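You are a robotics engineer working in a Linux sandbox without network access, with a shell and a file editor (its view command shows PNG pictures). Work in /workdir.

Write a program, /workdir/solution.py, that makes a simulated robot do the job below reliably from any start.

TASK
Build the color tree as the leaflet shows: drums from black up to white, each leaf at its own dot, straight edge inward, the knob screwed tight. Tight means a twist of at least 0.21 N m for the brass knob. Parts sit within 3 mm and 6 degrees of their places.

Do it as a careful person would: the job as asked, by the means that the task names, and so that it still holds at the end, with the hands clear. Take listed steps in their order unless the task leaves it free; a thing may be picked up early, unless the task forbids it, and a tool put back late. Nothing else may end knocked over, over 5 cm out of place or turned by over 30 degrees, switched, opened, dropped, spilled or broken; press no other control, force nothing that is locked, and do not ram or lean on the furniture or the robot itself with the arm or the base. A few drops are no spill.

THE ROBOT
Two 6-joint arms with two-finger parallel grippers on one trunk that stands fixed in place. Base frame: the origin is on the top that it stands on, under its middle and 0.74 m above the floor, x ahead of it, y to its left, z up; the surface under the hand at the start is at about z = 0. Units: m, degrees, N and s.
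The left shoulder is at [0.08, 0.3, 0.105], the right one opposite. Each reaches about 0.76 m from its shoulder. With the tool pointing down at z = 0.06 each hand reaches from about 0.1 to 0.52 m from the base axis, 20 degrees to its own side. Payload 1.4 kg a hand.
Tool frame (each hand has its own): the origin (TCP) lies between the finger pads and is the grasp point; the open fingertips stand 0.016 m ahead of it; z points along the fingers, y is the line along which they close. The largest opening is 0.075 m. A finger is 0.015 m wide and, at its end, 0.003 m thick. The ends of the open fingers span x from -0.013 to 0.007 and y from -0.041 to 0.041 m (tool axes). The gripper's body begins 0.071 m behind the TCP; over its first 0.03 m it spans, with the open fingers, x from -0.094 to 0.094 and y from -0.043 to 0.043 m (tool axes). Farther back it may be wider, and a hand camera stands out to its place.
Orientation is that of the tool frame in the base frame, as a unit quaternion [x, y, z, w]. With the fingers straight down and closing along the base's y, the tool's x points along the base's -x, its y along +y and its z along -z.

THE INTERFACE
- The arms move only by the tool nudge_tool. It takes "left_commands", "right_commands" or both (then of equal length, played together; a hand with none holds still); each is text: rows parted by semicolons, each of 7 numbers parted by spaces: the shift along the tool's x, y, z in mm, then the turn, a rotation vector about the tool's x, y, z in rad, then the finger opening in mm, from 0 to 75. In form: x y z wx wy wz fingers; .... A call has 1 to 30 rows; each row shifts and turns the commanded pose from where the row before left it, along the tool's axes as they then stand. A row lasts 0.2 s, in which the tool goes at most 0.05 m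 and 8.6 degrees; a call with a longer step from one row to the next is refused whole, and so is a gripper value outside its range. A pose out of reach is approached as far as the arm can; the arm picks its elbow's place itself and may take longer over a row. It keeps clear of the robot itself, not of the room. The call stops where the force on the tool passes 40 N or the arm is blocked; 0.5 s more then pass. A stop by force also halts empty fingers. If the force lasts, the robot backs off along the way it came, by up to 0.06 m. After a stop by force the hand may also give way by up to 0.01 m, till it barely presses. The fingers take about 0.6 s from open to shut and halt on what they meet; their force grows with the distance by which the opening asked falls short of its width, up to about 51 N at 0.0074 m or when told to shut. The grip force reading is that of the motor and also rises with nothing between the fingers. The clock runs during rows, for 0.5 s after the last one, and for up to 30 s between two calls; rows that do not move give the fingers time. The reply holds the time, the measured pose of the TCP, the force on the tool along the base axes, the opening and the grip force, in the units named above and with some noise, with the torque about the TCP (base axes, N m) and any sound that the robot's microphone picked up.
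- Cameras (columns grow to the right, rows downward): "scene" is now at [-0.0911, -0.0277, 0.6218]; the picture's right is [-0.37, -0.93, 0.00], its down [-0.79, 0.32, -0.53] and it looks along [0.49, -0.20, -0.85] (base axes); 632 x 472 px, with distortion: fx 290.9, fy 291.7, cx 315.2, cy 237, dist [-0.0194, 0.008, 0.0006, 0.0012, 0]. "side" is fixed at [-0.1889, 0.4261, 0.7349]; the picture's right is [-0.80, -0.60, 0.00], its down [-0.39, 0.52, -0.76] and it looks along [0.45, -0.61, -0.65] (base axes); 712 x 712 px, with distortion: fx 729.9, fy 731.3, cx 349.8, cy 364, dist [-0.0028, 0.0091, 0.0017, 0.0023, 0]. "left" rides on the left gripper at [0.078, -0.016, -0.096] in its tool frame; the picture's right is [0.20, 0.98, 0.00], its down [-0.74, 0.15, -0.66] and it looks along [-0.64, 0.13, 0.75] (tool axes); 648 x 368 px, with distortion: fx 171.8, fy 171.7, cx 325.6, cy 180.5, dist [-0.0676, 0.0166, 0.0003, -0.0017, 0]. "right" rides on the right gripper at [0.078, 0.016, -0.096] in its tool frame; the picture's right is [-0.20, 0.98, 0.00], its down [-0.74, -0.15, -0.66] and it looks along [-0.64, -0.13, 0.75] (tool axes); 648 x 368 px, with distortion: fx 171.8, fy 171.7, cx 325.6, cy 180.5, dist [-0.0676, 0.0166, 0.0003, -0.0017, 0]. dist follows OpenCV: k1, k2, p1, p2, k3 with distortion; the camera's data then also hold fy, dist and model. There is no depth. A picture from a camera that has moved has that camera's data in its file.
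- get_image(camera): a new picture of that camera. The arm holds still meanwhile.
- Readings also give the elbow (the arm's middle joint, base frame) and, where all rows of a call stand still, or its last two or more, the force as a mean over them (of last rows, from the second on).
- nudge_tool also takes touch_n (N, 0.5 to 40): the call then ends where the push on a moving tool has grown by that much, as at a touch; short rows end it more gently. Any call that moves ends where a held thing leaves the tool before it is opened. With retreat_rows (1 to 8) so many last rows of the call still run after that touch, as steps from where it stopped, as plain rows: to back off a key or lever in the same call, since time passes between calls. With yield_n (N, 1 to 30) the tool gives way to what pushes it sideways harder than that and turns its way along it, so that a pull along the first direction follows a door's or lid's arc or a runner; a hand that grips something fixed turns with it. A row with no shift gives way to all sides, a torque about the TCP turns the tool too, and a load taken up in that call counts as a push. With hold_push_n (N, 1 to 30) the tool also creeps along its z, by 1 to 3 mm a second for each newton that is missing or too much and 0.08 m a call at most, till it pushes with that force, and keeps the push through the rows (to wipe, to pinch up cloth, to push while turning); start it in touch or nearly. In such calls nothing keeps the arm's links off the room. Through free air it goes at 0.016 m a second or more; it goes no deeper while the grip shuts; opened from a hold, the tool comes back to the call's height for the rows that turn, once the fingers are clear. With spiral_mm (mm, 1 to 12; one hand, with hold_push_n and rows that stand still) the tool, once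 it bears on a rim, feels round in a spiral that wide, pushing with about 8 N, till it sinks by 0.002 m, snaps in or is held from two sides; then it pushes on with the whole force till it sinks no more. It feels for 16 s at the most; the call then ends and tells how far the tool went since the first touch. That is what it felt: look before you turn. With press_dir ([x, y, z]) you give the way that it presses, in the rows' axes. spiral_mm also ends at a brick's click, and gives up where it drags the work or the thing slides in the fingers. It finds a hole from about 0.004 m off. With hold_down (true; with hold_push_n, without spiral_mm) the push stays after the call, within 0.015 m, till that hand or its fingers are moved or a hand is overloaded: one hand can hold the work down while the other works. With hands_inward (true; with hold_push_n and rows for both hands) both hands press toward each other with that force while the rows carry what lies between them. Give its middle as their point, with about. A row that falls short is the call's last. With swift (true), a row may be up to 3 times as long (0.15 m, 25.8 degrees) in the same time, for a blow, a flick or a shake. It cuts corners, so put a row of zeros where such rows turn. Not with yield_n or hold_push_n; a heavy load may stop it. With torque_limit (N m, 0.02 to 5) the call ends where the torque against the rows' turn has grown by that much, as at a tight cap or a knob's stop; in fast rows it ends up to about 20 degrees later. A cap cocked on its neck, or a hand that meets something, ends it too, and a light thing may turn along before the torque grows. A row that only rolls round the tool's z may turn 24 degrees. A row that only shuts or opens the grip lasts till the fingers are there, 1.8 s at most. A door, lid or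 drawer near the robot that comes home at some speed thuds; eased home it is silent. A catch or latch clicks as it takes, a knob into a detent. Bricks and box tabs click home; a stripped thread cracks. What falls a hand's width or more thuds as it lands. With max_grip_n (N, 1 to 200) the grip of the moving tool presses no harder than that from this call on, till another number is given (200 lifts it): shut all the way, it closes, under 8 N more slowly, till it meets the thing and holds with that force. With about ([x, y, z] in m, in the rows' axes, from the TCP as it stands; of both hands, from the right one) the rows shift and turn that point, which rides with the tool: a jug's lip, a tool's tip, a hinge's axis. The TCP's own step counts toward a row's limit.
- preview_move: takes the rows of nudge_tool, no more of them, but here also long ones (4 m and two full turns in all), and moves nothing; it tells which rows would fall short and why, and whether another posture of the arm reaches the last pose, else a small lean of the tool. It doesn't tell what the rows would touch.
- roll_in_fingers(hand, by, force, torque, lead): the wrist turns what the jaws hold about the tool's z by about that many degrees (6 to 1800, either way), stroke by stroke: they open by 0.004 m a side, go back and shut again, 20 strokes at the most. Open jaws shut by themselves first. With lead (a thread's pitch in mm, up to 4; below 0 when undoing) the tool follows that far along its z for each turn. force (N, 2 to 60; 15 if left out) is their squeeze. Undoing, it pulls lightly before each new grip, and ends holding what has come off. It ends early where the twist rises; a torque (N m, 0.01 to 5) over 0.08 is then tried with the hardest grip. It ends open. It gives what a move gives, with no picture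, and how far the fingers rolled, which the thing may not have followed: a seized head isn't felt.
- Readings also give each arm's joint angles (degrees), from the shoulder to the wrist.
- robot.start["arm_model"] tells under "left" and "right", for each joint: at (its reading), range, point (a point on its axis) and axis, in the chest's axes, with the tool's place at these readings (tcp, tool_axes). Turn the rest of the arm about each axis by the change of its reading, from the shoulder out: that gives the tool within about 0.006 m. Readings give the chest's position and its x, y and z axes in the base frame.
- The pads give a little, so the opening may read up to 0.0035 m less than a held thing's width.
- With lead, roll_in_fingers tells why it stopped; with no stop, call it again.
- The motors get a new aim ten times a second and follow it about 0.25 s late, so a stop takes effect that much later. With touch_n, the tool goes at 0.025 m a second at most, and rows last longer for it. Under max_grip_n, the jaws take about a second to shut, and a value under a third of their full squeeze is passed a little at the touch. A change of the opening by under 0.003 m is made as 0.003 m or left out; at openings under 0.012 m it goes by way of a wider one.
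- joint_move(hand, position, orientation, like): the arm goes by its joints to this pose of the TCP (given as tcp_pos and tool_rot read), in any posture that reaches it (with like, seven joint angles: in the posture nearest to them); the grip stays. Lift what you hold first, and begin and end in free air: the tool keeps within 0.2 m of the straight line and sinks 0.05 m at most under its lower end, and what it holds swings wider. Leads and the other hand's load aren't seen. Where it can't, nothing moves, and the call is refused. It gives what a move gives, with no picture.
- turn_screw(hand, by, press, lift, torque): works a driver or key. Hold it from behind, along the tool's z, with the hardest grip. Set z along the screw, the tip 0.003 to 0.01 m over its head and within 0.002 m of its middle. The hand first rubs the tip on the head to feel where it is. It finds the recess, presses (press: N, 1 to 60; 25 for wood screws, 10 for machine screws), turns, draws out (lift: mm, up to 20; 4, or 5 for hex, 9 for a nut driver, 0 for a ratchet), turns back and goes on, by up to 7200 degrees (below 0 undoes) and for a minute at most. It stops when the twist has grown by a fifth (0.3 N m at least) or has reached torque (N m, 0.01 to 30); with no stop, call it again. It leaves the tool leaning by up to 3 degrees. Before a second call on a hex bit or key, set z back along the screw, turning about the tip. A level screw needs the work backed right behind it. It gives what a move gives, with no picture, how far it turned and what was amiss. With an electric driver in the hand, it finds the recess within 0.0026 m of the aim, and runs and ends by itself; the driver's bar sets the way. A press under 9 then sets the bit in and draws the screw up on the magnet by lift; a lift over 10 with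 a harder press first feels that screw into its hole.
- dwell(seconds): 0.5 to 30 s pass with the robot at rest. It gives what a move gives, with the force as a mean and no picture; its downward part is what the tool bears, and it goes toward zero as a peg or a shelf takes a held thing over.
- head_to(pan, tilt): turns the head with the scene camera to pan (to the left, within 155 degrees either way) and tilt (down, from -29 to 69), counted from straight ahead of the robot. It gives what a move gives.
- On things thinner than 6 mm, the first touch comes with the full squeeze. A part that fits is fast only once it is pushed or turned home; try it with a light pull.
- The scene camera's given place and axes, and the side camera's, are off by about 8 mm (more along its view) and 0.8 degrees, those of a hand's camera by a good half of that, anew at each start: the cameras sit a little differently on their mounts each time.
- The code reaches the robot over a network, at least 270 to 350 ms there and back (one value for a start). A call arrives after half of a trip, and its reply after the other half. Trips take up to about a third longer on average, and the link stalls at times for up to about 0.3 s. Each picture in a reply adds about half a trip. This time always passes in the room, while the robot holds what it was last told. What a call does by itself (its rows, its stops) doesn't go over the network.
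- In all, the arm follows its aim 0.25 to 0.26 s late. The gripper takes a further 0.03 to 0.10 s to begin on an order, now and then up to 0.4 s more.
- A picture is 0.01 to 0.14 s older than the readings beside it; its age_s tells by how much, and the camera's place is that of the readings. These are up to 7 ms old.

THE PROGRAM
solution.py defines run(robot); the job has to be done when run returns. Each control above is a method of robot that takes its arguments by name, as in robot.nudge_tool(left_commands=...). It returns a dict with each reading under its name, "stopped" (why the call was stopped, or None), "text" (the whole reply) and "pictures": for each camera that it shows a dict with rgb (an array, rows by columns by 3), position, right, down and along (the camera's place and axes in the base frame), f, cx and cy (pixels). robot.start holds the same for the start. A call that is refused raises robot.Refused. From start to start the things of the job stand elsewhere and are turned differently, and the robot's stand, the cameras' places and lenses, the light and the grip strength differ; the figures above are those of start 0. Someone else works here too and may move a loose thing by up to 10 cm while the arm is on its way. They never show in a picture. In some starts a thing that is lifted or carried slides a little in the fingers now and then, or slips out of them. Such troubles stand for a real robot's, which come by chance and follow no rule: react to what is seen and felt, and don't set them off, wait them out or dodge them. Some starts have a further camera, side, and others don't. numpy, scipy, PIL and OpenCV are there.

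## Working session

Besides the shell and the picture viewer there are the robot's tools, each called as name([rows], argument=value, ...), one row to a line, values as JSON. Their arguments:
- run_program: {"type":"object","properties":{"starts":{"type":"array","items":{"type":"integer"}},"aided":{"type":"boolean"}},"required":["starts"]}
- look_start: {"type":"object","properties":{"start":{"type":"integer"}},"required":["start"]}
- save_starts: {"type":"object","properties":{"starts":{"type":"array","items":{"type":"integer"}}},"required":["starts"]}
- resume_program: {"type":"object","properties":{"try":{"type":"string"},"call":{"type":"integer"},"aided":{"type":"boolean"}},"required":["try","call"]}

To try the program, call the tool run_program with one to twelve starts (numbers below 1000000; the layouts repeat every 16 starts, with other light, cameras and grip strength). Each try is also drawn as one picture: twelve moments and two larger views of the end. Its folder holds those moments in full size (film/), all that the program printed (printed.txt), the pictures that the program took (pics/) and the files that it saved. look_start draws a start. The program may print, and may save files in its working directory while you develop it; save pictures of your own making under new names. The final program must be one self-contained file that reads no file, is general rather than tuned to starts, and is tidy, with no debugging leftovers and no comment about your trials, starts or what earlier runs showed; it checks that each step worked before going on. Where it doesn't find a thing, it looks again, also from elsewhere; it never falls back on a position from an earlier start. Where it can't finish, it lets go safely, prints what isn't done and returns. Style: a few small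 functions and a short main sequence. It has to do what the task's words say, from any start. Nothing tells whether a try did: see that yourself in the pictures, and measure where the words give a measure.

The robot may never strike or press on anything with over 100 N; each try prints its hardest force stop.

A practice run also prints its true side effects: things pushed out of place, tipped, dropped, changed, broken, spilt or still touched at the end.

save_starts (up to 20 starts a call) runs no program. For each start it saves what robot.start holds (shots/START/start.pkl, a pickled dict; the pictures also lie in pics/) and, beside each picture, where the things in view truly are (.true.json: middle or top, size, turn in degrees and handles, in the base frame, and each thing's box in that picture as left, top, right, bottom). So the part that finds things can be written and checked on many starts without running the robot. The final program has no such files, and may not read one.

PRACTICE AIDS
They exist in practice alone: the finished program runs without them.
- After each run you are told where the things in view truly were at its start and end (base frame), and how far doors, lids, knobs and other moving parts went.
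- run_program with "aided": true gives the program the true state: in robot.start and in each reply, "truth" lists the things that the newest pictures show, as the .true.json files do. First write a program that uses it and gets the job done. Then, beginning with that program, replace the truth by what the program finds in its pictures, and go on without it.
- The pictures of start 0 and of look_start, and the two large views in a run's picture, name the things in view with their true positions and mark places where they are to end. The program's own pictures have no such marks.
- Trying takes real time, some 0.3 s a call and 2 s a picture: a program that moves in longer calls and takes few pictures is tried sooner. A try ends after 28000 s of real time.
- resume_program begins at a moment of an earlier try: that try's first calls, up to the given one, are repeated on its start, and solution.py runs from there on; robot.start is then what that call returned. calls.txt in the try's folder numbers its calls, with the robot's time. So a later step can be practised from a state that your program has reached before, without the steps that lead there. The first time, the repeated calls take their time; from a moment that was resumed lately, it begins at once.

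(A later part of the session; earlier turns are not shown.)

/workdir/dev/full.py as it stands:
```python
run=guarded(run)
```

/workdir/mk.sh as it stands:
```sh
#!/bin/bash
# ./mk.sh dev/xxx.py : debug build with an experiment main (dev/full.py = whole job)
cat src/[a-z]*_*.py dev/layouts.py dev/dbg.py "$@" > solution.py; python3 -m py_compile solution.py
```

```bash
cd /workdir && time python3 dev/smoke.py 3 6 2>&1 | tail -20; ./mk.sh dev/full.py
```

```text
[94s c33] aside black ('right', 73, np.int64(15))
[174s c68] aside dark grey ('left', -72, np.int64(10))
[258s c104] aside light grey ('right', 81, np.int64(-20))
[1372s c571] aside knob ('right', 25, np.int64(-35))
[1391s c580] TROUBLE no room to set down the knob
[1441s c593] tighten right 25 92.950 -90.000
[1569s c639] tight 6 False 5.070 0.000 165.404
[1576s c642] believed ye0.0 gr0.0 te0.0 bl0.0 pu0.0 pi0.0 re0.0 or0.0 retakes 0
The colour tree is built.
layout 3 robot time 1576 cpu 72
Giving up: cannot find the knob
[215s c716] believed retakes 0
Not done: the black drum is not in its place; the dark grey drum is not in its place; the light grey drum is not in its place; the white drum is not in its place; the disc is not in its place; the knob is not in its place; the yellow leaf is not in its place; the green leaf is not in its place; the teal leaf is not in its place; the blue leaf is not in its place; the purple leaf is not in its place; the pink leaf is not in its place; the red leaf is not in its place; the orange leaf is not in its place; the knob is not tight
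layout 6 robot time 216 cpu 23
real	1m0.118s
user	1m32.626s
sys	0m2.991s
```

run_program(starts=[67,70,65,69,77,78,79,76,72,66], aided=true)

```text
start 67: the program ran to its end; ended at 977 s after 391 calls; force stops 0; side effects: none; picture: runs/023_start67/film.png
truly, at the start (base frame, m): color tree foot middle [0.281, -0.037, 0.087], turned -70.0 degrees; black drum middle [0.018, -0.141, 0.016], turned 93.0 degrees; dark grey drum middle [0.017, 0.156, 0.014], turned 24.0 degrees; light grey drum middle [0.096, -0.165, 0.016], turned -121.0 degrees; white drum middle [0.101, 0.003, 0.015], turned 148.0 degrees; green hue leaf middle [0.336, 0.287, 0.075], turned 6.0 degrees; red hue leaf middle [0.34, 0.241, 0.076], turned 6.0 degrees; purple hue leaf middle [0.345, 0.201, 0.076], turned 6.0 degrees; yellow hue leaf middle [0.35, 0.156, 0.075], turned 6.0 degrees; blue hue leaf middle [0.346, -0.257, 0.076], turned 30.0 degrees; pink hue leaf middle [0.369, -0.297, 0.075], turned 30.0 degrees; orange hue leaf middle [0.391, -0.337, 0.075], turned 30.0 degrees; teal hue leaf middle [0.405, -0.382, 0.075], turned 30.0 degrees; top disc middle [0.215, 0.293, 0.007], turned -141.0 degrees; brass knob middle [0.152, -0.342, 0.009], turned -82.0 degrees; leaf holder middle [0.322, 0.222, 0.012], turned -84.0 degrees
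truly, at the end (base frame, m): color tree foot middle [0.268, -0.039, 0.087], turned -98.0 degrees; black drum middle [0.268, -0.039, 0.042], turned 157.0 degrees; dark grey drum middle [0.268, -0.038, 0.071], turned -7.0 degrees; light grey drum middle [0.268, -0.039, 0.101], turned -100.0 degrees; white drum middle [0.268, -0.039, 0.132], turned -152.0 degrees; green hue leaf middle [0.308, -0.091, 0.078], turned -53.0 degrees; red hue leaf middle [0.34, 0.241, 0.076], turned 6.0 degrees; purple hue leaf middle [0.345, 0.201, 0.076], turned 6.0 degrees; yellow hue leaf middle [0.259, -0.104, 0.078], turned -98.0 degrees; blue hue leaf middle [0.321, 0.001, 0.078], turned 37.0 degrees; pink hue leaf middle [0.369, -0.297, 0.075], turned 30.0 degrees; orange hue leaf middle [0.391, -0.337, 0.075], turned 30.0 degrees; teal hue leaf middle [0.323, -0.046, 0.078], turned -8.0 degrees; top disc middle [0.215, 0.293, 0.007], turned -141.0 degrees; brass knob middle [0.152, -0.342, 0.009], turned -82.0 degrees; leaf holder middle [0.322, 0.222, 0.012], turned -84.0 degrees
[209s c72] aside dark grey ('left', -78, np.int64(10))
[255s c90] TROUBLE the dark grey drum is not where it was
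[966s c373] TROUBLE no arm can set the purple leaf
[971s c375] TROUBLE no arm can set the purple leaf
[971s c375] TROUBLE no arm can set the purple leaf
[971s c375] TROUBLE no arm can set the purple leaf
[971s c375] TROUBLE no arm can set the purple leaf
[971s c375] TROUBLE no arm can set the purple leaf
Giving up: no arm can set the purple leaf
[977s c377] believed ye1.2 gr0.3 te0.2 bl0.7 retakes 0
[977s c377] true ye0.4 gr0.8 te0.7 bl0.4 pu187.4 pi341.1 re303.7 or312.4 [0.042, 0.071, 0.101, 0.132, 0.007, 0.009]
Not done: the disc is not in its place; the knob is not in its place; the purple leaf is not in its place; the pink leaf is not in its place; the red leaf is not in its place; the orange leaf is not in its place; the knob is not tight

start 70: the program ran to its end; ended at 1454 s after 703 calls; force stops 0; side effects: none; picture: runs/023_start70/film.png
truly, at the start (base frame, m): color tree foot middle [0.414, -0.006, 0.087], turned 179.0 degrees; black drum middle [0.168, -0.127, 0.016], turned 113.0 degrees; dark grey drum middle [0.254, 0.148, 0.014], turned -54.0 degrees; light grey drum middle [0.194, -0.25, 0.016], turned -49.0 degrees; white drum middle [0.173, 0.108, 0.015], turned -77.0 degrees; green hue leaf middle [0.453, 0.345, 0.075], turned -15.0 degrees; red hue leaf middle [0.441, 0.301, 0.076], turned -15.0 degrees; purple hue leaf middle [0.429, 0.256, 0.076], turned -15.0 degrees; yellow hue leaf middle [0.418, 0.212, 0.075], turned -15.0 degrees; blue hue leaf middle [0.311, -0.211, 0.076], turned 8.0 degrees; pink hue leaf middle [0.318, -0.256, 0.075], turned 8.0 degrees; orange hue leaf middle [0.324, -0.298, 0.075], turned 8.0 degrees; teal hue leaf middle [0.32, -0.348, 0.075], turned 8.0 degrees; top disc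 middle [0.294, 0.379, 0.007], turned 65.0 degrees; brass knob middle [0.141, -0.324, 0.009], turned 60.0 degrees; leaf holder middle [0.3, -0.282, 0.012], turned -82.0 degrees
truly, at the end (base frame, m): color tree foot middle [0.4, -0.012, 0.087], turned -128.0 degrees; black drum middle [0.4, -0.012, 0.042], turned -159.0 degrees; dark grey drum middle [0.4, -0.012, 0.071], turned 29.0 degrees; light grey drum middle [0.4, -0.012, 0.101], turned 50.0 degrees; white drum middle [0.4, -0.012, 0.132], turned -56.0 degrees; green hue leaf middle [0.409, -0.078, 0.078], turned -83.0 degrees; red hue leaf middle [0.348, 0.028, 0.078], turned 142.0 degrees; purple hue leaf middle [0.44, 0.04, 0.078], turned 52.0 degrees; yellow hue leaf middle [0.36, -0.064, 0.078], turned -128.0 degrees; blue hue leaf middle [0.465, -0.004, 0.078], turned 7.0 degrees; pink hue leaf middle [0.392, 0.053, 0.078], turned 97.0 degrees; orange hue leaf middle [0.335, -0.021, 0.078], turned -173.0 degrees; teal hue leaf middle [0.444, -0.046, 0.078], turned -38.0 degrees; top disc middle [0.4, -0.013, 0.153], turned 63.0 degrees; brass knob middle [0.141, -0.324, 0.009], turned 60.0 degrees; leaf holder middle [0.3, -0.282, 0.012], turned -82.0 degrees
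[742s c297] TROUBLE the fingers missed the purple leaf
[1407s c566] aside knob None
[1407s c566] TROUBLE no arm reaches the knob
[1407s c566] aside knob None
[1407s c566] TROUBLE no arm reaches the knob
[1407s c566] aside knob None
[1407s c566] TROUBLE no arm reaches the knob
[1407s c566] aside knob None
[1407s c566] TROUBLE no arm reaches the knob
[1407s c566] aside knob None
[1407s c566] TROUBLE no arm reaches the knob
[1407s c566] aside knob None
[1407s c566] TROUBLE no arm reaches the knob
Giving up: no arm reaches the knob
[1407s c567] believed ye0.9 gr0.2 te0.6 bl1.0 pu1.0 pi1.3 re1.3 or0.3 retakes 0
[1407s c567] true ye0.6 gr1.1 te0.3 bl0.5 pu0.6 pi0.5 re0.6 or1.1 [0.042, 0.071, 0.101, 0.132, 0.153, 0.009]
Not done: the knob is not in its place; the knob is not tight

start 65: the program ran to its end; ended at 1717 s after 694 calls; force stops 0; side effects: none; picture: runs/023_start65/film.png
truly, at the start (base frame, m): color tree foot middle [0.361, 0.021, 0.087], turned 168.0 degrees; black drum middle [0.231, -0.156, 0.016], turned 64.0 degrees; dark grey drum middle [0.227, 0.193, 0.014], turned -80.0 degrees; light grey drum middle [0.145, -0.219, 0.016], turned 146.0 degrees; white drum middle [0.188, 0.12, 0.015], turned -34.0 degrees; green hue leaf middle [0.386, 0.323, 0.075], turned 2.0 degrees; red hue leaf middle [0.387, 0.277, 0.076], turned 2.0 degrees; purple hue leaf middle [0.389, 0.231, 0.076], turned 2.0 degrees; yellow hue leaf middle [0.391, 0.185, 0.075], turned 2.0 degrees; blue hue leaf middle [0.472, -0.14, 0.076], turned -1.0 degrees; pink hue leaf middle [0.472, -0.186, 0.075], turned -1.0 degrees; orange hue leaf middle [0.471, -0.232, 0.075], turned -1.0 degrees; teal hue leaf middle [0.46, -0.283, 0.075], turned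 -1.0 degrees; top disc middle [0.256, 0.312, 0.007], turned 62.0 degrees; brass knob middle [0.313, -0.173, 0.009], turned -155.0 degrees; leaf holder middle [0.367, 0.253, 0.012], turned -88.0 degrees
truly, at the end (base frame, m): color tree foot middle [0.337, 0.027, 0.087], turned -60.0 degrees; black drum middle [0.337, 0.027, 0.042], turned -140.0 degrees; dark grey drum middle [0.337, 0.027, 0.071], turned 58.0 degrees; light grey drum middle [0.336, 0.027, 0.101], turned 14.0 degrees; white drum middle [0.337, 0.027, 0.132], turned 71.0 degrees; green hue leaf middle [0.4, 0.01, 0.078], turned -15.0 degrees; red hue leaf middle [0.28, -0.006, 0.078], turned -150.0 degrees; purple hue leaf middle [0.304, 0.084, 0.078], turned 120.0 degrees; yellow hue leaf middle [0.37, -0.03, 0.078], turned -60.0 degrees; blue hue leaf middle [0.354, 0.091, 0.078], turned 75.0 degrees; pink hue leaf middle [0.273, 0.044, 0.078], turned 165.0 degrees; orange hue leaf middle [0.32, -0.036, 0.078], turned -105.0 degrees; teal hue leaf middle [0.385, 0.055, 0.078], turned 30.0 degrees; top disc middle [0.336, 0.027, 0.153], turned 65.0 degrees; brass knob middle [0.337, 0.027, 0.173], turned 43.0 degrees; leaf holder middle [0.367, 0.253, 0.012], turned -88.0 degrees
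[210s c76] aside light grey ('right', 2, np.int64(-15))
[1286s c519] retake red 3.102
[1431s c585] tighten left 30 1.101 -90.000
[1710s c681] tight 14 False 2.811 -0.073 162.589
[1717s c684] believed ye0.3 gr0.4 te0.3 bl0.4 pu0.7 pi2.4 re0.6 or0.5 retakes 1
[1717s c684] true ye0.2 gr0.8 te0.3 bl0.3 pu0.2 pi0.3 re0.2 or0.8 [0.042, 0.071, 0.101, 0.132, 0.153, 0.173]
The colour tree is built.

start 69: the program ran to its end; ended at 2557 s after 1003 calls; force stops 0; side effects: none; picture: runs/023_start69/film.png
truly, at the start (base frame, m): color tree foot middle [0.412, -0.213, 0.087], turned 6.0 degrees; black drum middle [0.252, -0.422, 0.016], turned 137.0 degrees; dark grey drum middle [0.101, -0.044, 0.014], turned 120.0 degrees; light grey drum middle [0.185, -0.45, 0.016], turned 172.0 degrees; white drum middle [0.227, -0.179, 0.015], turned 14.0 degrees; green hue leaf middle [0.448, 0.109, 0.075], turned -11.0 degrees; red hue leaf middle [0.438, 0.064, 0.076], turned -11.0 degrees; purple hue leaf middle [0.43, 0.018, 0.076], turned -11.0 degrees; yellow hue leaf middle [0.421, -0.027, 0.075], turned -11.0 degrees; blue hue leaf middle [0.399, -0.387, 0.076], turned -7.0 degrees; pink hue leaf middle [0.394, -0.433, 0.075], turned -7.0 degrees; orange hue leaf middle [0.389, -0.479, 0.075], turned -7.0 degrees; teal hue leaf middle [0.373, -0.523, 0.075], turned -7.0 degrees; top disc middle [0.122, -0.181, 0.007], turned -138.0 degrees; brass knob middle [0.116, -0.474, 0.009], turned -137.0 degrees; leaf holder middle [0.413, 0.045, 0.012], turned -101.0 degrees
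truly, at the end (base frame, m): color tree foot middle [0.304, -0.176, 0.087], turned 105.0 degrees; black drum middle [0.304, -0.176, 0.041], turned -8.0 degrees; dark grey drum middle [0.304, -0.176, 0.071], turned 81.0 degrees; light grey drum middle [0.304, -0.176, 0.101], turned -85.0 degrees; white drum middle [0.304, -0.176, 0.131], turned 49.0 degrees; green hue leaf middle [0.245, -0.146, 0.078], turned 150.0 degrees; red hue leaf middle [0.368, -0.158, 0.078], turned 16.0 degrees; purple hue leaf middle [0.322, -0.239, 0.078], turned -74.0 degrees; yellow hue leaf middle [0.284, -0.113, 0.078], turned 105.0 degrees; blue hue leaf middle [0.272, -0.233, 0.078], turned -120.0 degrees; pink hue leaf middle [0.362, -0.208, 0.078], turned -30.0 degrees; orange hue leaf middle [0.334, -0.117, 0.078], turned 60.0 degrees; teal hue leaf middle [0.251, -0.191, 0.078], turned -165.0 degrees; top disc middle [0.305, -0.176, 0.153], turned 124.0 degrees; brass knob middle [0.304, -0.176, 0.169], turned 90.0 degrees; set square middle [0.069, 0.619, 0.187], turned 104.0 degrees
[439s c173] retake blue 2.850
[445s c175] TROUBLE the right arm cannot get there
[549s c222] retake blue 3.031
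[560s c224] TROUBLE the right arm cannot get there
[1252s c515] TROUBLE the pink leaf missed its slot
[1286s c530] TROUBLE the pink leaf missed its slot
[1329s c548] aside disc ('right', 53, np.int64(-20))
[1396s c580] missed rod disc [  1.   -0.2 170.4  -0.1   0.6 -66.4]
[1410s c586] missed rod disc [  1.   -1.3 170.3  -0.4   0.4 -66.2]
[1480s c619] tighten right 25 61.027 -90.000
[2138s c832] TROUBLE the foot is not where it was
[2142s c836] tighten right 20 64.059 -90.000
[2295s c888] TROUBLE the foot is not where it was
[2300s c892] tighten right 25 65.831 -90.000
[2349s c910] TROUBLE the foot is not where it was
[2354s c914] tighten right 25 67.464 -90.000
[2403s c932] TROUBLE the foot is not where it was
[2407s c936] tighten right 25 69.125 -90.000
[2474s c960] TROUBLE the foot is not where it was
[2479s c964] tighten right 25 70.009 -90.000
[2547s c988] TROUBLE the foot is not where it was
Giving up: the foot is not where it was
[2557s c993] believed ye1.5 gr0.6 te0.4 bl0.5 pu0.8 pi0.0 re0.9 or0.4 retakes 2
[2557s c993] true ye3.0 gr3.5 te0.9 bl1.0 pu1.2 pi1.3 re1.0 or3.5 [0.041, 0.071, 0.101, 0.131, 0.153, 0.169]
Not done: the knob is not tight

start 77: the program ran to its end; ended at 5935 s after 2009 calls; force stops 0; side effects: ct blue is still touched; picture: runs/023_start77/film.png
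truly, at the start (base frame, m): color tree foot middle [0.182, -0.054, 0.087], turned 88.0 degrees; black drum middle [0.14, -0.201, 0.016], turned 10.0 degrees; dark grey drum middle [0.09, 0.118, 0.014], turned -12.0 degrees; light grey drum middle [0.313, -0.323, 0.016], turned -56.0 degrees; white drum middle [0.294, 0.139, 0.015], turned -149.0 degrees; green hue leaf middle [0.453, 0.122, 0.075], turned 4.0 degrees; red hue leaf middle [0.457, 0.076, 0.076], turned 4.0 degrees; purple hue leaf middle [0.46, 0.031, 0.076], turned 4.0 degrees; yellow hue leaf middle [0.464, -0.015, 0.075], turned 4.0 degrees; blue hue leaf middle [0.445, -0.191, 0.076], turned 18.0 degrees; pink hue leaf middle [0.46, -0.234, 0.075], turned 18.0 degrees; orange hue leaf middle [0.475, -0.278, 0.075], turned 18.0 degrees; teal hue leaf middle [0.479, -0.325, 0.075], turned 18.0 degrees; top disc middle [0.26, 0.271, 0.007], turned 12.0 degrees; brass knob middle [0.181, -0.43, 0.009], turned -30.0 degrees; leaf holder middle [0.447, -0.263, 0.012], turned -72.0 degrees
truly, at the end (base frame, m): color tree foot middle [0.142, -0.118, 0.087], turned 112.0 degrees; black drum middle [0.142, -0.117, 0.041], turned 52.0 degrees; dark grey drum middle [0.142, -0.117, 0.071], turned -60.0 degrees; light grey drum middle [0.142, -0.117, 0.101], turned 33.0 degrees; white drum middle [0.142, -0.117, 0.131], turned -173.0 degrees; green hue leaf middle [0.081, -0.091, 0.078], turned 157.0 degrees; red hue leaf middle [0.203, -0.093, 0.078], turned 22.0 degrees; purple hue leaf middle [0.166, -0.179, 0.078], turned -68.0 degrees; yellow hue leaf middle [0.117, -0.056, 0.078], turned 112.0 degrees; blue hue leaf middle [0.119, -0.179, 0.078], turned -113.0 degrees; pink hue leaf middle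 [0.202, -0.144, 0.078], turned -23.0 degrees; orange hue leaf middle [0.168, -0.057, 0.078], turned 67.0 degrees; teal hue leaf middle [0.09, -0.138, 0.078], turned -158.0 degrees; top disc middle [0.142, -0.117, 0.153], turned -68.0 degrees; brass knob middle [0.142, -0.118, 0.169], turned -68.0 degrees; leaf holder middle [0.447, -0.263, 0.012], turned -72.0 degrees
[125s c36] aside black ('right', 0, np.int64(0))
[1609s c627] tighten right 25 108.148 -90.000
[2301s c847] TROUBLE the knob does not get tight
[2305s c849] tighten right 20 108.363 -90.000
[3037s c1084] TROUBLE the knob does not get tight
[3041s c1086] tighten right 25 110.815 -90.000
[3791s c1324] TROUBLE the knob does not get tight
[3796s c1326] tighten right 25 114.460 -90.000
[4494s c1547] TROUBLE the knob does not get tight
[4498s c1549] tighten right 30 113.036 -90.000
[5212s c1772] TROUBLE the knob does not get tight
[5216s c1774] tighten right 30 111.097 -90.000
[5925s c1995] TROUBLE the knob does not get tight
Giving up: the knob does not get tight
[5934s c1999] believed ye1.2 gr0.8 te0.4 bl0.5 pu0.3 pi0.5 re0.5 or0.5 retakes 0
[5934s c1999] true ye0.9 gr1.2 te1.0 bl2.8 pu0.7 pi0.8 re0.3 or0.3 [0.041, 0.071, 0.101, 0.131, 0.153, 0.169]
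Not done: the knob is not tight

start 78: the program ran to its end; ended at 2035 s after 827 calls; force stops 1, the hardest at 42 N; side effects: none; picture: runs/023_start78/film.png
truly, at the start (base frame, m): color tree foot middle [0.304, 0.154, 0.087], turned 89.0 degrees; black drum middle [0.246, -0.038, 0.016], turned -165.0 degrees; dark grey drum middle [0.167, 0.356, 0.014], turned 23.0 degrees; light grey drum middle [0.192, -0.183, 0.016], turned 11.0 degrees; white drum middle [0.24, 0.376, 0.015], turned -30.0 degrees; green hue leaf middle [0.403, 0.454, 0.075], turned 6.0 degrees; red hue leaf middle [0.408, 0.408, 0.076], turned 6.0 degrees; purple hue leaf middle [0.413, 0.362, 0.076], turned 6.0 degrees; yellow hue leaf middle [0.418, 0.317, 0.075], turned 6.0 degrees; blue hue leaf middle [0.385, -0.048, 0.076], turned -13.0 degrees; pink hue leaf middle [0.375, -0.093, 0.075], turned -13.0 degrees; orange hue leaf middle [0.365, -0.138, 0.075], turned -13.0 degrees; teal hue leaf middle [0.344, -0.18, 0.075], turned -13.0 degrees; top disc middle [-0.004, 0.461, 0.007], turned 28.0 degrees; brass knob middle [0.213, -0.25, 0.009], turned -15.0 degrees; leaf holder middle [0.39, 0.383, 0.012], turned -84.0 degrees
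truly, at the end (base frame, m): color tree foot middle [0.303, 0.155, 0.087], turned -25.0 degrees; black drum middle [0.303, 0.154, 0.042], turned 111.0 degrees; dark grey drum middle [0.303, 0.155, 0.071], turned -8.0 degrees; light grey drum middle [0.303, 0.155, 0.101], turned -28.0 degrees; white drum middle [0.303, 0.155, 0.132], turned 134.0 degrees; green hue leaf middle [0.365, 0.178, 0.078], turned 20.0 degrees; red hue leaf middle [0.275, 0.095, 0.078], turned -115.0 degrees; purple hue leaf middle [0.243, 0.183, 0.078], turned 155.0 degrees; yellow hue leaf middle [0.363, 0.127, 0.078], turned -25.0 degrees; blue hue leaf middle [0.281, 0.217, 0.078], turned 110.0 degrees; pink hue leaf middle [0.241, 0.132, 0.078], turned -160.0 degrees; orange hue leaf middle [0.326, 0.093, 0.078], turned -70.0 degrees; teal hue leaf middle [0.326, 0.205, 0.078], turned 65.0 degrees; top disc middle [0.303, 0.155, 0.153], turned -144.0 degrees; brass knob middle [0.303, 0.155, 0.171], turned 46.0 degrees; leaf holder middle [0.39, 0.383, 0.012], turned -84.0 degrees
 c736]   ?  [302. 156. 182.]
[1820s c738]   ?  [302. 156. 182.]
[1825s c739]   ?  [305. 158. 181.]
[1828s c740]   ?  [305. 158. 181.]
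[1830s c741]   ?  [305. 158. 181.]
[1836s c742]   ?  [300. 155. 182.]
[1839s c744]   ?  [300. 154. 182.]
[1845s c745]   ?  [304. 159. 181.]
[1848s c746]   ?  [305. 160. 181.]
[1849s c747]   ?  [304. 160. 181.]
[1855s c748]   ?  [301. 154. 182.]
[1858s c750]   ?  [301. 155. 182.]
[1859s c751]   ?  [301. 155. 182.]
[1862s c752]   ?  [301. 155. 182.]
[1864s c753]   ?  [301. 155. 182.]
[1870s c754]   ?  [300. 156. 180.]
[1873s c756]   ?  [300. 155. 180.]
[1878s c757]   ?  [304. 160. 179.]
[1881s c758]   ?  [304. 160. 180.]
[1883s c759]   ?  [304. 160. 180.]
[1889s c760]   ?  [301. 155. 182.]
[1892s c762]   ?  [301. 155. 182.]
[1898s c763]   ?  [305. 159. 181.]
[1901s c764]   ?  [305. 159. 181.]
[1903s c765]   ?  [305. 159. 181.]
[1908s c766]   ?  [302. 154. 181.]
[1911s c768]   ?  [302. 155. 181.]
[1917s c769]   ?  [305. 158. 180.]
[1920s c770]   ?  [305. 158. 180.]
[1922s c771]   ?  [305. 158. 180.]
[1927s c772]   ?  [301. 154. 180.]
[1930s c774]   ?  [301. 155. 181.]
[1936s c775]   ?  [305. 159. 180.]
[1939s c776]   ?  [305. 159. 180.]
[1941s c777]   ?  [305. 160. 180.]
[1947s c778]   ?  [302. 155. 180.]
[1950s c780]   ?  [301. 155. 180.]
[1952s c781]   ?  [301. 156. 180.]
[1954s c782]   ?  [301. 156. 180.]
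[1956s c783]   ?  [301. 156. 180.]
[1962s c784]   ?  [301. 156. 180.]
[1965s c786]   ?  [302. 155. 180.]
[1970s c787]   ?  [305. 159. 179.]
[1972s c788]   ?  [305. 159. 179.]
[1974s c789]   ?  [305. 159. 179.]
[1980s c790]   ?  [302. 156. 178.]
[1983s c792]   ?  [301. 155. 178.]
[1988s c793]   ?  [305. 159. 178.]
[1991s c794]   ?  [304. 159. 178.]
[1993s c795]   ?  [305. 159. 178.]
[1999s c796]   ?  [301. 155. 179.]
[2002s c798]   ?  [301. 155. 179.]
[2003s c799]   ?  [301. 155. 179.]
[2006s c800]   ?  [301. 155. 179.]
[2008s c801]   ?  [301. 155. 179.]
[2013s c802]   ?  [300. 156. 178.]
[2016s c804]   ?  [301. 155. 178.]
[2018s c805]   ?  [301. 155. 178.]
[2021s c806]   ?  [301. 155. 178.]
[2023s c807]   ?  [301. 155. 178.]
[2028s c808]   ?  [301. 155. 178.]
[2028s c809] tight 12 False 3.542 0.084 160.304
[2030s c810]   ?  [301. 155. 208.]
[2033s c811]   ?  [229. 364. 380.]
[2035s c812]   ?  [ 230. -364.  380.]
[2035s c813] believed ye0.4 gr0.5 te0.5 bl0.9 pu0.6 pi2.5 re0.5 or0.8 retakes 1
[2035s c813] true ye0.2 gr0.4 te0.5 bl0.6 pu0.2 pi0.4 re0.2 or0.4 [0.042, 0.071, 0.101, 0.132, 0.153, 0.171]
The colour tree is built.

start 79: the program ran to its end; ended at 2203 s after 854 calls; force stops 0; side effects: none; picture: runs/023_start79/film.png
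truly, at the start (base frame, m): color tree foot middle [0.249, -0.181, 0.087], turned -3.0 degrees; black drum middle [-0.049, -0.25, 0.016], turned -38.0 degrees; dark grey drum middle [0.113, 0.046, 0.014], turned -34.0 degrees; light grey drum middle [0.057, -0.464, 0.016], turned 16.0 degrees; white drum middle [0.039, -0.141, 0.015], turned 88.0 degrees; green hue leaf middle [0.336, 0.112, 0.075], turned -3.0 degrees; red hue leaf middle [0.333, 0.067, 0.076], turned -3.0 degrees; purple hue leaf middle [0.331, 0.021, 0.076], turned -3.0 degrees; yellow hue leaf middle [0.33, -0.025, 0.075], turned -3.0 degrees; blue hue leaf middle [0.296, -0.36, 0.076], turned -15.0 degrees; pink hue leaf middle [0.283, -0.405, 0.075], turned -15.0 degrees; orange hue leaf middle [0.271, -0.449, 0.075], turned -15.0 degrees; teal hue leaf middle [0.249, -0.491, 0.075], turned -15.0 degrees; top disc middle [0.073, 0.154, 0.007], turned -32.0 degrees; brass knob middle [-0.014, -0.423, 0.009], turned -84.0 degrees; leaf holder middle [0.257, -0.421, 0.012], turned -105.0 degrees
truly, at the end (base frame, m): color tree foot middle [0.249, -0.166, 0.087], turned -165.0 degrees; black drum middle [0.249, -0.166, 0.042], turned -53.0 degrees; dark grey drum middle [0.248, -0.165, 0.071], turned -136.0 degrees; light grey drum middle [0.248, -0.166, 0.101], turned -57.0 degrees; white drum middle [0.249, -0.166, 0.132], turned -115.0 degrees; green hue leaf middle [0.215, -0.223, 0.078], turned -120.0 degrees; red hue leaf middle [0.232, -0.102, 0.078], turned 105.0 degrees; purple hue leaf middle [0.312, -0.149, 0.078], turned 15.0 degrees; yellow hue leaf middle [0.185, -0.182, 0.078], turned -165.0 degrees; blue hue leaf middle [0.306, -0.199, 0.078], turned -30.0 degrees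; pink hue leaf middle [0.282, -0.109, 0.078], turned 60.0 degrees; orange hue leaf middle [0.192, -0.132, 0.078], turned 150.0 degrees; teal hue leaf middle [0.263, -0.219, 0.078], turned -75.0 degrees; top disc middle [0.248, -0.165, 0.153], turned -104.0 degrees; brass knob middle [0.249, -0.166, 0.171], turned 28.0 degrees; leaf holder middle [0.257, -0.421, 0.012], turned -105.0 degrees
[1302s c506] retake green 3.166
[1753s c690] tighten right 20 81.576 -90.000
[2195s c839] tight 23 False 5.997 -0.014 159.918
[2203s c843] believed ye0.3 gr0.5 te0.7 bl0.6 pu1.0 pi0.3 re0.5 or0.8 retakes 1
[2203s c843] true ye1.1 gr1.0 te0.7 bl0.2 pu0.8 pi0.2 re0.3 or1.0 [0.042, 0.071, 0.101, 0.132, 0.153, 0.171]
The colour tree is built.

start 76: the program ran to its end; ended at 2504 s after 956 calls; force stops 0; side effects: none; picture: runs/023_start76/film.png
truly, at the start (base frame, m): color tree foot middle [0.255, -0.187, 0.087], turned 114.0 degrees; black drum middle [0.22, -0.381, 0.016], turned 137.0 degrees; dark grey drum middle [0.165, -0.007, 0.014], turned -36.0 degrees; light grey drum middle [0.122, -0.436, 0.016], turned 3.0 degrees; white drum middle [0.256, -0.008, 0.015], turned -97.0 degrees; green hue leaf middle [0.386, 0.161, 0.075], turned 6.0 degrees; red hue leaf middle [0.39, 0.115, 0.076], turned 6.0 degrees; purple hue leaf middle [0.395, 0.069, 0.076], turned 6.0 degrees; yellow hue leaf middle [0.4, 0.023, 0.075], turned 6.0 degrees; blue hue leaf middle [0.405, -0.393, 0.076], turned -2.0 degrees; pink hue leaf middle [0.404, -0.439, 0.075], turned -2.0 degrees; orange hue leaf middle [0.402, -0.485, 0.075], turned -2.0 degrees; teal hue leaf middle [0.39, -0.53, 0.075], turned -2.0 degrees; top disc middle [0.126, 0.159, 0.007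], turned 91.0 degrees; brass knob middle [0.249, -0.59, 0.009], turned 11.0 degrees; leaf holder middle [0.372, 0.09, 0.012], turned -84.0 degrees
truly, at the end (base frame, m): color tree foot middle [0.191, -0.201, 0.087], turned 103.0 degrees; black drum middle [0.191, -0.201, 0.041], turned -83.0 degrees; dark grey drum middle [0.191, -0.201, 0.071], turned -97.0 degrees; light grey drum middle [0.191, -0.201, 0.101], turned 108.0 degrees; white drum middle [0.191, -0.201, 0.131], turned -135.0 degrees; green hue leaf middle [0.135, -0.166, 0.078], turned 148.0 degrees; red hue leaf middle [0.255, -0.186, 0.078], turned 13.0 degrees; purple hue leaf middle [0.206, -0.265, 0.078], turned -77.0 degrees; yellow hue leaf middle [0.176, -0.137, 0.078], turned 103.0 degrees; blue hue leaf middle [0.156, -0.257, 0.078], turned -122.0 degrees; pink hue leaf middle [0.247, -0.236, 0.078], turned -32.0 degrees; orange hue leaf middle [0.226, -0.145, 0.078], turned 58.0 degrees; teal hue leaf middle [0.137, -0.214, 0.078], turned -167.0 degrees; top disc middle [0.191, -0.201, 0.153], turned -36.0 degrees; brass knob middle [0.191, -0.201, 0.169], turned -13.0 degrees; set square middle [0.069, 0.619, 0.187], turned 104.0 degrees
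[126s c38] TROUBLE the black drum is not where it was
[216s c79] aside light grey ('right', -77, np.int64(-15))
[1261s c501] TROUBLE the red leaf missed its slot
[1513s c607] tighten right 25 76.091 -90.000
[2020s c771] TROUBLE the foot is not where it was
[2024s c775] tighten right 25 79.280 -90.000
[2053s c786] TROUBLE the foot is not where it was
[2058s c790] tighten right 25 80.246 -90.000
[2087s c801] TROUBLE the foot is not where it was
[2092s c805] tighten right 30 81.661 -90.000
[2188s c837] TROUBLE the foot is not where it was
[2192s c841] tighten right 30 78.797 -80.000
[2496s c941] tight 14 False 20.611 0.090 159.988
[2503s c945] believed ye0.1 gr0.4 te0.7 bl0.4 pu0.8 pi0.2 re0.4 or0.0 retakes 0
[2503s c945] true ye0.3 gr0.0 te0.5 bl0.0 pu0.3 pi0.0 re0.3 or0.0 [0.041, 0.071, 0.101, 0.131, 0.153, 0.169]
The colour tree is built.

start 72: the program ran to its end; ended at 3986 s after 1472 calls; force stops 0; side effects: none; picture: runs/023_start72/film.png
truly, at the start (base frame, m): color tree foot middle [0.253, -0.093, 0.087], turned 5.0 degrees; black drum middle [0.226, -0.294, 0.016], turned -97.0 degrees; dark grey drum middle [0.134, 0.123, 0.014], turned -153.0 degrees; light grey drum middle [0.197, -0.416, 0.016], turned 57.0 degrees; white drum middle [0.175, 0.056, 0.015], turned -156.0 degrees; green hue leaf middle [0.496, 0.23, 0.075], turned -19.0 degrees; red hue leaf middle [0.481, 0.186, 0.076], turned -19.0 degrees; purple hue leaf middle [0.466, 0.143, 0.076], turned -19.0 degrees; yellow hue leaf middle [0.452, 0.099, 0.075], turned -19.0 degrees; blue hue leaf middle [0.447, -0.296, 0.076], turned -18.0 degrees; pink hue leaf middle [0.433, -0.34, 0.075], turned -18.0 degrees; orange hue leaf middle [0.419, -0.384,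 0.075], turned -18.0 degrees; teal hue leaf middle [0.395, -0.424, 0.075], turned -18.0 degrees; top disc middle [0.188, 0.318, 0.007], turned -63.0 degrees; brass knob middle [0.229, -0.48, 0.009], turned 23.0 degrees; leaf holder middle [0.454, 0.171, 0.012], turned -109.0 degrees
truly, at the end (base frame, m): color tree foot middle [0.164, -0.136, 0.087], turned -174.0 degrees; black drum middle [0.165, -0.135, 0.041], turned -166.0 degrees; dark grey drum middle [0.164, -0.135, 0.071], turned -23.0 degrees; light grey drum middle [0.164, -0.136, 0.101], turned 36.0 degrees; white drum middle [0.164, -0.136, 0.131], turned 6.0 degrees; green hue leaf middle [0.123, -0.187, 0.078], turned -129.0 degrees; red hue leaf middle [0.158, -0.07, 0.078], turned 96.0 degrees; purple hue leaf middle [0.23, -0.129, 0.078], turned 6.0 degrees; yellow hue leaf middle [0.099, -0.145, 0.078], turned -174.0 degrees; blue hue leaf middle [0.216, -0.177, 0.078], turned -39.0 degrees; pink hue leaf middle [0.206, -0.085, 0.078], turned 51.0 degrees; orange hue leaf middle [0.113, -0.094, 0.078], turned 141.0 degrees; teal hue leaf middle [0.17, -0.191, 0.078], turned -84.0 degrees; top disc middle [0.164, -0.135, 0.153], turned -161.0 degrees; brass knob middle [0.164, -0.136, 0.169], turned -40.0 degrees; leaf holder middle [0.406, -0.355, 0.012], turned -108.0 degrees
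[86s c26] TROUBLE the foot is not where it was
[695s c284] retake green 3.391
[1456s c599] TROUBLE the right arm cannot get there
[1472s c605] aside disc ('left', 19, np.int64(-25))
[1602s c662] tighten right 20 92.374 -90.000
[2273s c883] TROUBLE the knob does not get tight
[2277s c885] tighten right 20 92.880 -90.000
[2945s c1105] TROUBLE the knob does not get tight
[2949s c1107] tighten right 25 94.396 -90.000
[3066s c1147] TROUBLE the foot is not where it was
[3070s c1151] tighten right 25 94.874 -90.000
[3212s c1199] TROUBLE the foot is not where it was
[3217s c1203] tighten right 20 97.888 -90.000
[3263s c1219] TROUBLE the foot is not where it was
[3267s c1223] tighten right 20 98.906 -90.000
[3976s c1457] TROUBLE the knob does not get tight
Giving up: the knob does not get tight
[3985s c1461] believed ye1.9 gr0.4 te0.3 bl0.2 pu0.5 pi1.2 re1.2 or0.8 retakes 1
[3985s c1461] true ye2.2 gr0.6 te0.3 bl0.9 pu0.4 pi0.5 re1.0 or0.5 [0.041, 0.071, 0.101, 0.131, 0.153, 0.169]
Not done: the knob is not tight

start 66: the program ran to its end; ended at 3703 s after 1324 calls; force stops 0; side effects: none; picture: runs/023_start66/film.png
truly, at the start (base frame, m): color tree foot middle [0.401, -0.156, 0.087], turned 179.0 degrees; black drum middle [0.2, -0.158, 0.016], turned -107.0 degrees; dark grey drum middle [0.168, 0.097, 0.014], turned 144.0 degrees; light grey drum middle [0.24, -0.275, 0.016], turned -3.0 degrees; white drum middle [0.2, -0.039, 0.015], turned -178.0 degrees; green hue leaf middle [0.401, 0.142, 0.075], turned 8.0 degrees; red hue leaf middle [0.408, 0.096, 0.076], turned 8.0 degrees; purple hue leaf middle [0.414, 0.051, 0.076], turned 8.0 degrees; yellow hue leaf middle [0.421, 0.005, 0.075], turned 8.0 degrees; blue hue leaf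 middle [0.378, -0.362, 0.076], turned -2.0 degrees; pink hue leaf middle [0.376, -0.408, 0.075], turned -2.0 degrees; orange hue leaf middle [0.374, -0.454, 0.075], turned -2.0 degrees; teal hue leaf middle [0.361, -0.499, 0.075], turned -2.0 degrees; top disc middle [0.177, 0.209, 0.007], turned 155.0 degrees; brass knob middle [0.219, -0.423, 0.009], turned -82.0 degrees; leaf holder middle [0.39, 0.071, 0.012], turned -82.0 degrees
truly, at the end (base frame, m): color tree foot middle [0.327, -0.153, 0.087], turned -21.0 degrees; black drum middle [0.327, -0.153, 0.041], turned 77.0 degrees; dark grey drum middle [0.327, -0.153, 0.071], turned -106.0 degrees; light grey drum middle [0.327, -0.153, 0.101], turned -102.0 degrees; white drum middle [0.327, -0.153, 0.131], turned -49.0 degrees; green hue leaf middle [0.387, -0.126, 0.078], turned 24.0 degrees; red hue leaf middle [0.303, -0.215, 0.078], turned -111.0 degrees; purple hue leaf middle [0.265, -0.129, 0.078], turned 159.0 degrees; yellow hue leaf middle [0.388, -0.177, 0.078], turned -21.0 degrees; blue hue leaf middle [0.3, -0.093, 0.078], turned 114.0 degrees; pink hue leaf middle [0.267, -0.18, 0.078], turned -156.0 degrees; orange hue leaf middle [0.354, -0.213, 0.078], turned -66.0 degrees; teal hue leaf middle [0.347, -0.101, 0.078], turned 69.0 degrees; top disc middle [0.327, -0.153, 0.153], turned -133.0 degrees; brass knob middle [0.327, -0.153, 0.169], turned 19.0 degrees; leaf holder middle [0.354, -0.43, 0.012], turned -92.0 degrees
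[660s c257] TROUBLE the blue leaf missed its slot
[940s c369] TROUBLE the yellow leaf missed its slot
[1400s c549] retake orange 2.867
[1571s c620] tighten right 25 67.691 -90.000
[2160s c806] TROUBLE the foot is not where it was
[2164s c810] tighten right 25 68.587 -90.000
[2616s c954] TROUBLE the foot is not where it was
[2620s c958] tighten right 20 71.327 -90.000
[2876s c1040] TROUBLE the foot is not where it was
[2905s c1052] tighten right 20 71.790 -90.000
[3603s c1273] TROUBLE the knob does not get tight
[3607s c1275] tighten right 25 69.245 -90.000
[3635s c1286] TROUBLE the foot is not where it was
[3640s c1290] tighten right 25 74.768 -90.000
[3659s c1297]   ! right [] stopped in row 16 (right hand): the held thing left the tool; the comm
[3692s c1308] TROUBLE the foot is not where it was
Giving up: the foot is not where it was
[3702s c1313] believed ye0.3 gr0.6 te0.9 bl0.4 pu0.5 pi0.4 re0.6 or0.5 retakes 1
[3702s c1313] true ye0.7 gr0.3 te0.2 bl0.3 pu0.5 pi0.3 re0.5 or0.3 [0.041, 0.071, 0.101, 0.131, 0.153, 0.169]
Not done: the knob is not tight
```

```bash
cd /workdir
ls runs/023_start77 | head -80 | tr '\n' ' '; for s in 65 79 76; do echo == $s; grep -E "twist|stroke [0-9]+ " runs/023_start$s/log.txt | cut -c1-200 | head -34| paste - - | sed -E 's/\[[0-9]+s c[0-9]+\]//2' | cut -c1-230; done
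```

```text
calls.txt film film.png fits00.jpg fits01.jpg fits02.jpg fits03.jpg fits04.jpg fits05.jpg fits06.jpg fits07.jpg fits08.jpg fits09.jpg fits10.jpg fits100.jpg fits101.jpg fits102.jpg fits103.jpg fits104.jpg fits105.jpg fits106.jpg fits107.jpg fits108.jpg fits109.jpg fits11.jpg fits110.jpg fits111.jpg fits112.jpg fits113.jpg fits114.jpg fits115.jpg fits116.jpg fits117.jpg fits118.jpg fits119.jpg fits12.jpg fits120.jpg fits121.jpg fits122.jpg fits123.jpg fits124.jpg fits125.jpg fits126.jpg fits13.jpg fits14.jpg fits15.jpg fits16.jpg fits17.jpg fits18.jpg fits19.jpg fits20.jpg fits21.jpg fits22.jpg fits23.jpg fits24.jpg fits25.jpg fits26.jpg fits27.jpg fits28.jpg fits29.jpg fits30.jpg fits31.jpg fits32.jpg fits33.jpg fits34.jpg fits35.jpg fits36.jpg fits37.jpg fits38.jpg fits39.jpg fits40.jpg fits41.jpg fits42.jpg fits43.jpg fits44.jpg fits45.jpg fits46.jpg fits47.jpg fits48.jpg fits49.jpg == 65
[1458s c594] twist True 88.802 165.538 [-1.  -1.6 -0.5  0.2 -0.3  0.2]	 stroke 0 True 88.802 0.079 0 [0.337, 0.027, 0.176, 134.0, 0]
[1481s c601] twist True 88.769 165.231 [-0.5 -1.1  0.3  0.1 -0.2 -0.3]	 stroke 1 True 88.769 0.058 0 [0.337, 0.027, 0.176, 46.0, 0]
[1496s c607] twist False 2.567 165.281 [ 0.6  1.2  0.5 -0.7  0.2 -0.4]	 stroke 2 False 2.567 0.057 1 [0.337, 0.027, 0.176, 44.0, 0]
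[1515s c613] twist True 89.233 164.951 [-0.5  0.4 -0.1 -0.  -0.  -0.1]	 stroke 3 True 89.233 -0.030 0 [0.337, 0.027, 0.175, -44.0, 0]
[1534s c619] twist True 88.790 164.642 [-0.2 -0.9  1.6  0.1  0.1 -0. ]	 stroke 4 True 88.790 -0.045 0 [0.337, 0.027, 0.175, -133.0, 0]
[1548s c625] twist False 2.108 164.660 [ 0.9 -0.4  0.5 -0.5  0.1  0. ]	 stroke 5 False 2.108 0.016 1 [0.337, 0.027, 0.175, -135.0, 0]
[1568s c631] twist True 88.585 164.409 [ 0.4  0.4 -0.3 -0.3  0.2 -0.3]	 stroke 6 True 88.585 0.055 0 [0.337, 0.027, 0.175, 137.0, 0]
[1587s c637] twist True 88.919 164.009 [ 0.2  0.9  0.9 -0.2  0.1  0.1]	 stroke 7 True 88.919 0.079 0 [0.337, 0.027, 0.175, 48.0, 0]
[1601s c643] twist False 4.078 163.972 [ 0.1  0.7  0.5 -0.5  0.2 -0.3]	 stroke 8 False 4.078 -0.209 1 [0.337, 0.027, 0.175, 44.0, 0]
[1621s c649] twist True 88.745 163.647 [-0.4 -0.6 -0.3  0.  -0.1 -0. ]	 stroke 9 True 88.745 0.042 0 [0.337, 0.027, 0.174, -44.0, 0]
[1640s c655] twist True 88.660 163.320 [ 0.4  1.7  1.1 -0.3  0.2  0.1]	 stroke 10 True 88.660 0.238 0 [0.337, 0.027, 0.174, -132.0, 0]
[1663s c662] twist True 89.049 162.981 [ 0.   0.7  0.4 -0.3  0.  -0. ]	 stroke 11 True 89.049 -0.204 0 [0.337, 0.027, 0.174, 139.0, 0]
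[1682s c668] twist True 89.100 162.640 [ 0.2  0.3 -0.7  0.1  0.1 -0.1]	 stroke 12 True 89.100 0.197 0 [0.337, 0.027, 0.173, 49.0, 0]
[1696s c674] twist False 3.970 162.575 [ 1.1  1.8  1.1 -0.6  0.2  0.1]	 stroke 13 False 3.970 -0.172 1 [0.337, 0.027, 0.173, 45.0, 0]
[1710s c680] twist False 2.811 162.592 [ 0.7  1.4  0.9 -0.8  0.2 -0.5]	 stroke 14 False 2.811 -0.073 2 [0.337, 0.027, 0.173, 43.0, 0]
== 79
[1784s c700] twist True 88.873 165.651 [ 0.1  0.2 -0.5 -0.   0.   0.1]	 stroke 0 True 88.873 -0.182 0 [0.249, -0.165, 0.176, 41.0, 0]
[1803s c706] twist True 88.658 165.209 [ 1.1 -1.3 -0.7  0.1  0.1  0.1]	 stroke 1 True 88.658 0.145 0 [0.249, -0.165, 0.176, -48.0, 0]
[1822s c712] twist True 89.135 164.803 [-0.5  1.   0.3  0.1  0.  -0.2]	 stroke 2 True 89.135 -0.074 0 [0.249, -0.166, 0.175, -138.0, 0]
[1841s c718] twist True 88.749 164.429 [ 0.6 -0.2  0.6 -0.1 -0.1 -0.1]	 stroke 3 True 88.749 0.016 0 [0.249, -0.166, 0.175, 132.0, 0]
[1860s c724] twist True 89.243 164.064 [-1.1  0.3 -0.7  0.1  0.  -0.1]	 stroke 4 True 89.243 0.018 0 [0.249, -0.166, 0.175, 42.0, 0]
[1880s c730] twist True 88.620 163.681 [ 0.2 -0.1  0.1  0.1 -0.  -0.2]	 stroke 5 True 88.620 -0.073 0 [0.249, -0.166, 0.174, -48.0, 0]
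[1895s c736] twist False 2.326 163.637 [ 0.4  1.   0.5 -0.4  0.2 -0.4]	 stroke 6 False 2.326 -0.027 1 [0.249, -0.166, 0.174, -51.0, 0]
[1915s c742] twist True 88.429 163.286 [ 0.2 -0.3 -0.2  0.1  0.1 -0.1]	 stroke 7 True 88.429 0.026 0 [0.249, -0.166, 0.174, -139.0, 0]
[1934s c748] twist True 88.757 162.957 [ 0.6 -0.1  0.2 -0.2  0.2  0. ]	 stroke 8 True 88.757 0.019 0 [0.249, -0.166, 0.174, 131.0, 0]
[1949s c754] twist False 4.060 162.887 [-0.5  1.   0.3 -0.5  0.3 -0.7]	 stroke 9 False 4.060 -0.026 1 [0.249, -0.166, 0.174, 127.0, 0]
[1969s c760] twist True 88.773 162.509 [ 0.8 -0.7  0.5 -0.2  0.2  0.1]	 stroke 10 True 88.773 -0.039 0 [0.249, -0.166, 0.174, 39.0, 0]
[1988s c766] twist True 89.384 162.181 [-0.5  1.   0.8  0.2  0.1 -0.2]	 stroke 11 True 89.384 0.095 0 [0.249, -0.166, 0.173, -51.0, 0]
[2002s c772] twist False 5.162 162.121 [ 0.4  0.4 -0.1 -0.5  0.2 -0.5]	 stroke 12 False 5.162 -0.003 1 [0.249, -0.166, 0.173, -56.0, 0]
[2021s c778] twist True 89.102 161.773 [-0.   0.5  0.6 -0.1  0.1 -0.3]	 stroke 13 True 89.102 -0.054 0 [0.249, -0.166, 0.173, -143.0, 0]
[2040s c784] twist True 89.006 161.427 [ 0.4 -0.3  0.2  0.   0.1 -0.2]	 stroke 14 True 89.006 0.017 0 [0.249, -0.166, 0.173, 128.0, 0]
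[2054s c790] twist False 4.048 161.398 [ 0.1  0.1 -0.2 -0.   0.1 -0.5]	 stroke 15 False 4.048 0.015 1 [0.249, -0.166, 0.173, 124.0, 0]
[2074s c796] twist True 89.656 161.079 [ 1.1 -0.6  1.  -0.2  0.1  0.2]	 stroke 16 True 89.656 -0.026 0 [0.249, -0.166, 0.172, 36.0, 0]
== 76
[1541s c617] twist True 88.924 165.900 [-0.2  0.3 -0.8  0.  -0.2  0.2]	 stroke 0 True 88.924 0.090 0 [0.245, -0.19, 0.176, 110.0, 0]
[1560s c623] twist True 89.306 165.493 [-0.7 -0.7 -1.4  0.2 -0.2 -0.1]	 stroke 1 True 89.306 0.041 0 [0.245, -0.19, 0.176, 21.0, 0]
[1578s c629] twist True 89.074 165.051 [-0.3  0.3 -1.   0.1 -0.  -0. ]	 stroke 2 True 89.074 0.064 0 [0.245, -0.19, 0.175, -67.0, 0]
[1596s c635] twist True 88.951 164.625 [-0.3  0.6  0.3 -0.1  0.2 -0. ]	 stroke 3 True 88.951 -0.007 0 [0.245, -0.19, 0.175, -156.0, 0]
[1614s c641] twist True 89.200 164.213 [-0.   0.3  0.2  0.1  0.   0. ]	 stroke 4 True 89.200 -0.163 0 [0.245, -0.19, 0.175, 116.0, 0]
[1633s c647] twist True 89.516 163.821 [-0.6 -0.4 -1.5  0.2 -0.2  0. ]	 stroke 5 True 89.516 -0.096 0 [0.245, -0.19, 0.174, 29.0, 0]
[1652s c653] twist True 88.650 163.430 [ 0.8  1.7 -0.4 -0.1 -0.   0.1]	 stroke 6 True 88.650 0.252 0 [0.245, -0.19, 0.174, -59.0, 0]
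[1671s c659] twist True 88.751 163.083 [-0.8  1.1 -0.3 -0.1  0.  -0.2]	 stroke 7 True 88.751 -0.143 0 [0.245, -0.19, 0.174, -147.0, 0]
[1689s c665] twist True 89.066 162.704 [-1.3 -1.1 -0.5  0.1 -0.  -0.1]	 stroke 8 True 89.066 -0.007 0 [0.245, -0.19, 0.174, 123.0, 0]
[1708s c671] twist True 89.264 162.317 [ 0.2  1.1  0.3  0.   0.1 -0.1]	 stroke 9 True 89.264 -0.010 0 [0.245, -0.19, 0.173, 33.0, 0]
[1727s c677] twist True 89.424 162.000 [-0.6  0.7 -1.5  0.1  0.1  0.1]	 stroke 10 True 89.424 0.200 0 [0.245, -0.19, 0.173, -58.0, 0]
[1746s c683] twist True 89.022 161.607 [-0.5  1.   0.2 -0.1 -0.2  0. ]	 stroke 11 True 89.022 -0.132 0 [0.245, -0.19, 0.173, -147.0, 0]
[1765s c689] twist True 89.198 161.276 [-0.7  0.9 -0.5 -0.1  0.3  0.1]	 stroke 12 True 89.198 0.010 0 [0.245, -0.19, 0.172, 123.0, 0]
[1784s c695] twist True 88.935 160.938 [ 0.6  0.4 -0.4  0.   0.1  0. ]	 stroke 13 True 88.935 0.047 0 [0.245, -0.19, 0.172, 33.0, 0]
[1803s c701] twist True 88.702 160.608 [-0.5  0.8 -0.5  0.2 -0.1 -0.1]	 stroke 14 True 88.702 0.079 0 [0.245, -0.19, 0.172, -56.0, 0]
[1821s c707] twist True 89.065 160.277 [-1.4  1.1 -1.   0.1 -0.  -0.3]	 stroke 15 True 89.065 -0.110 0 [0.245, -0.19, 0.171, -146.0, 0]
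[1843s c714] twist True 88.973 160.000 [ 0.5  1.2 -0.  -0.   0.1  0.3]	 stroke 16 True 88.973 0.137 0 [0.245, -0.19, 0.171, 124.0, 0]
```

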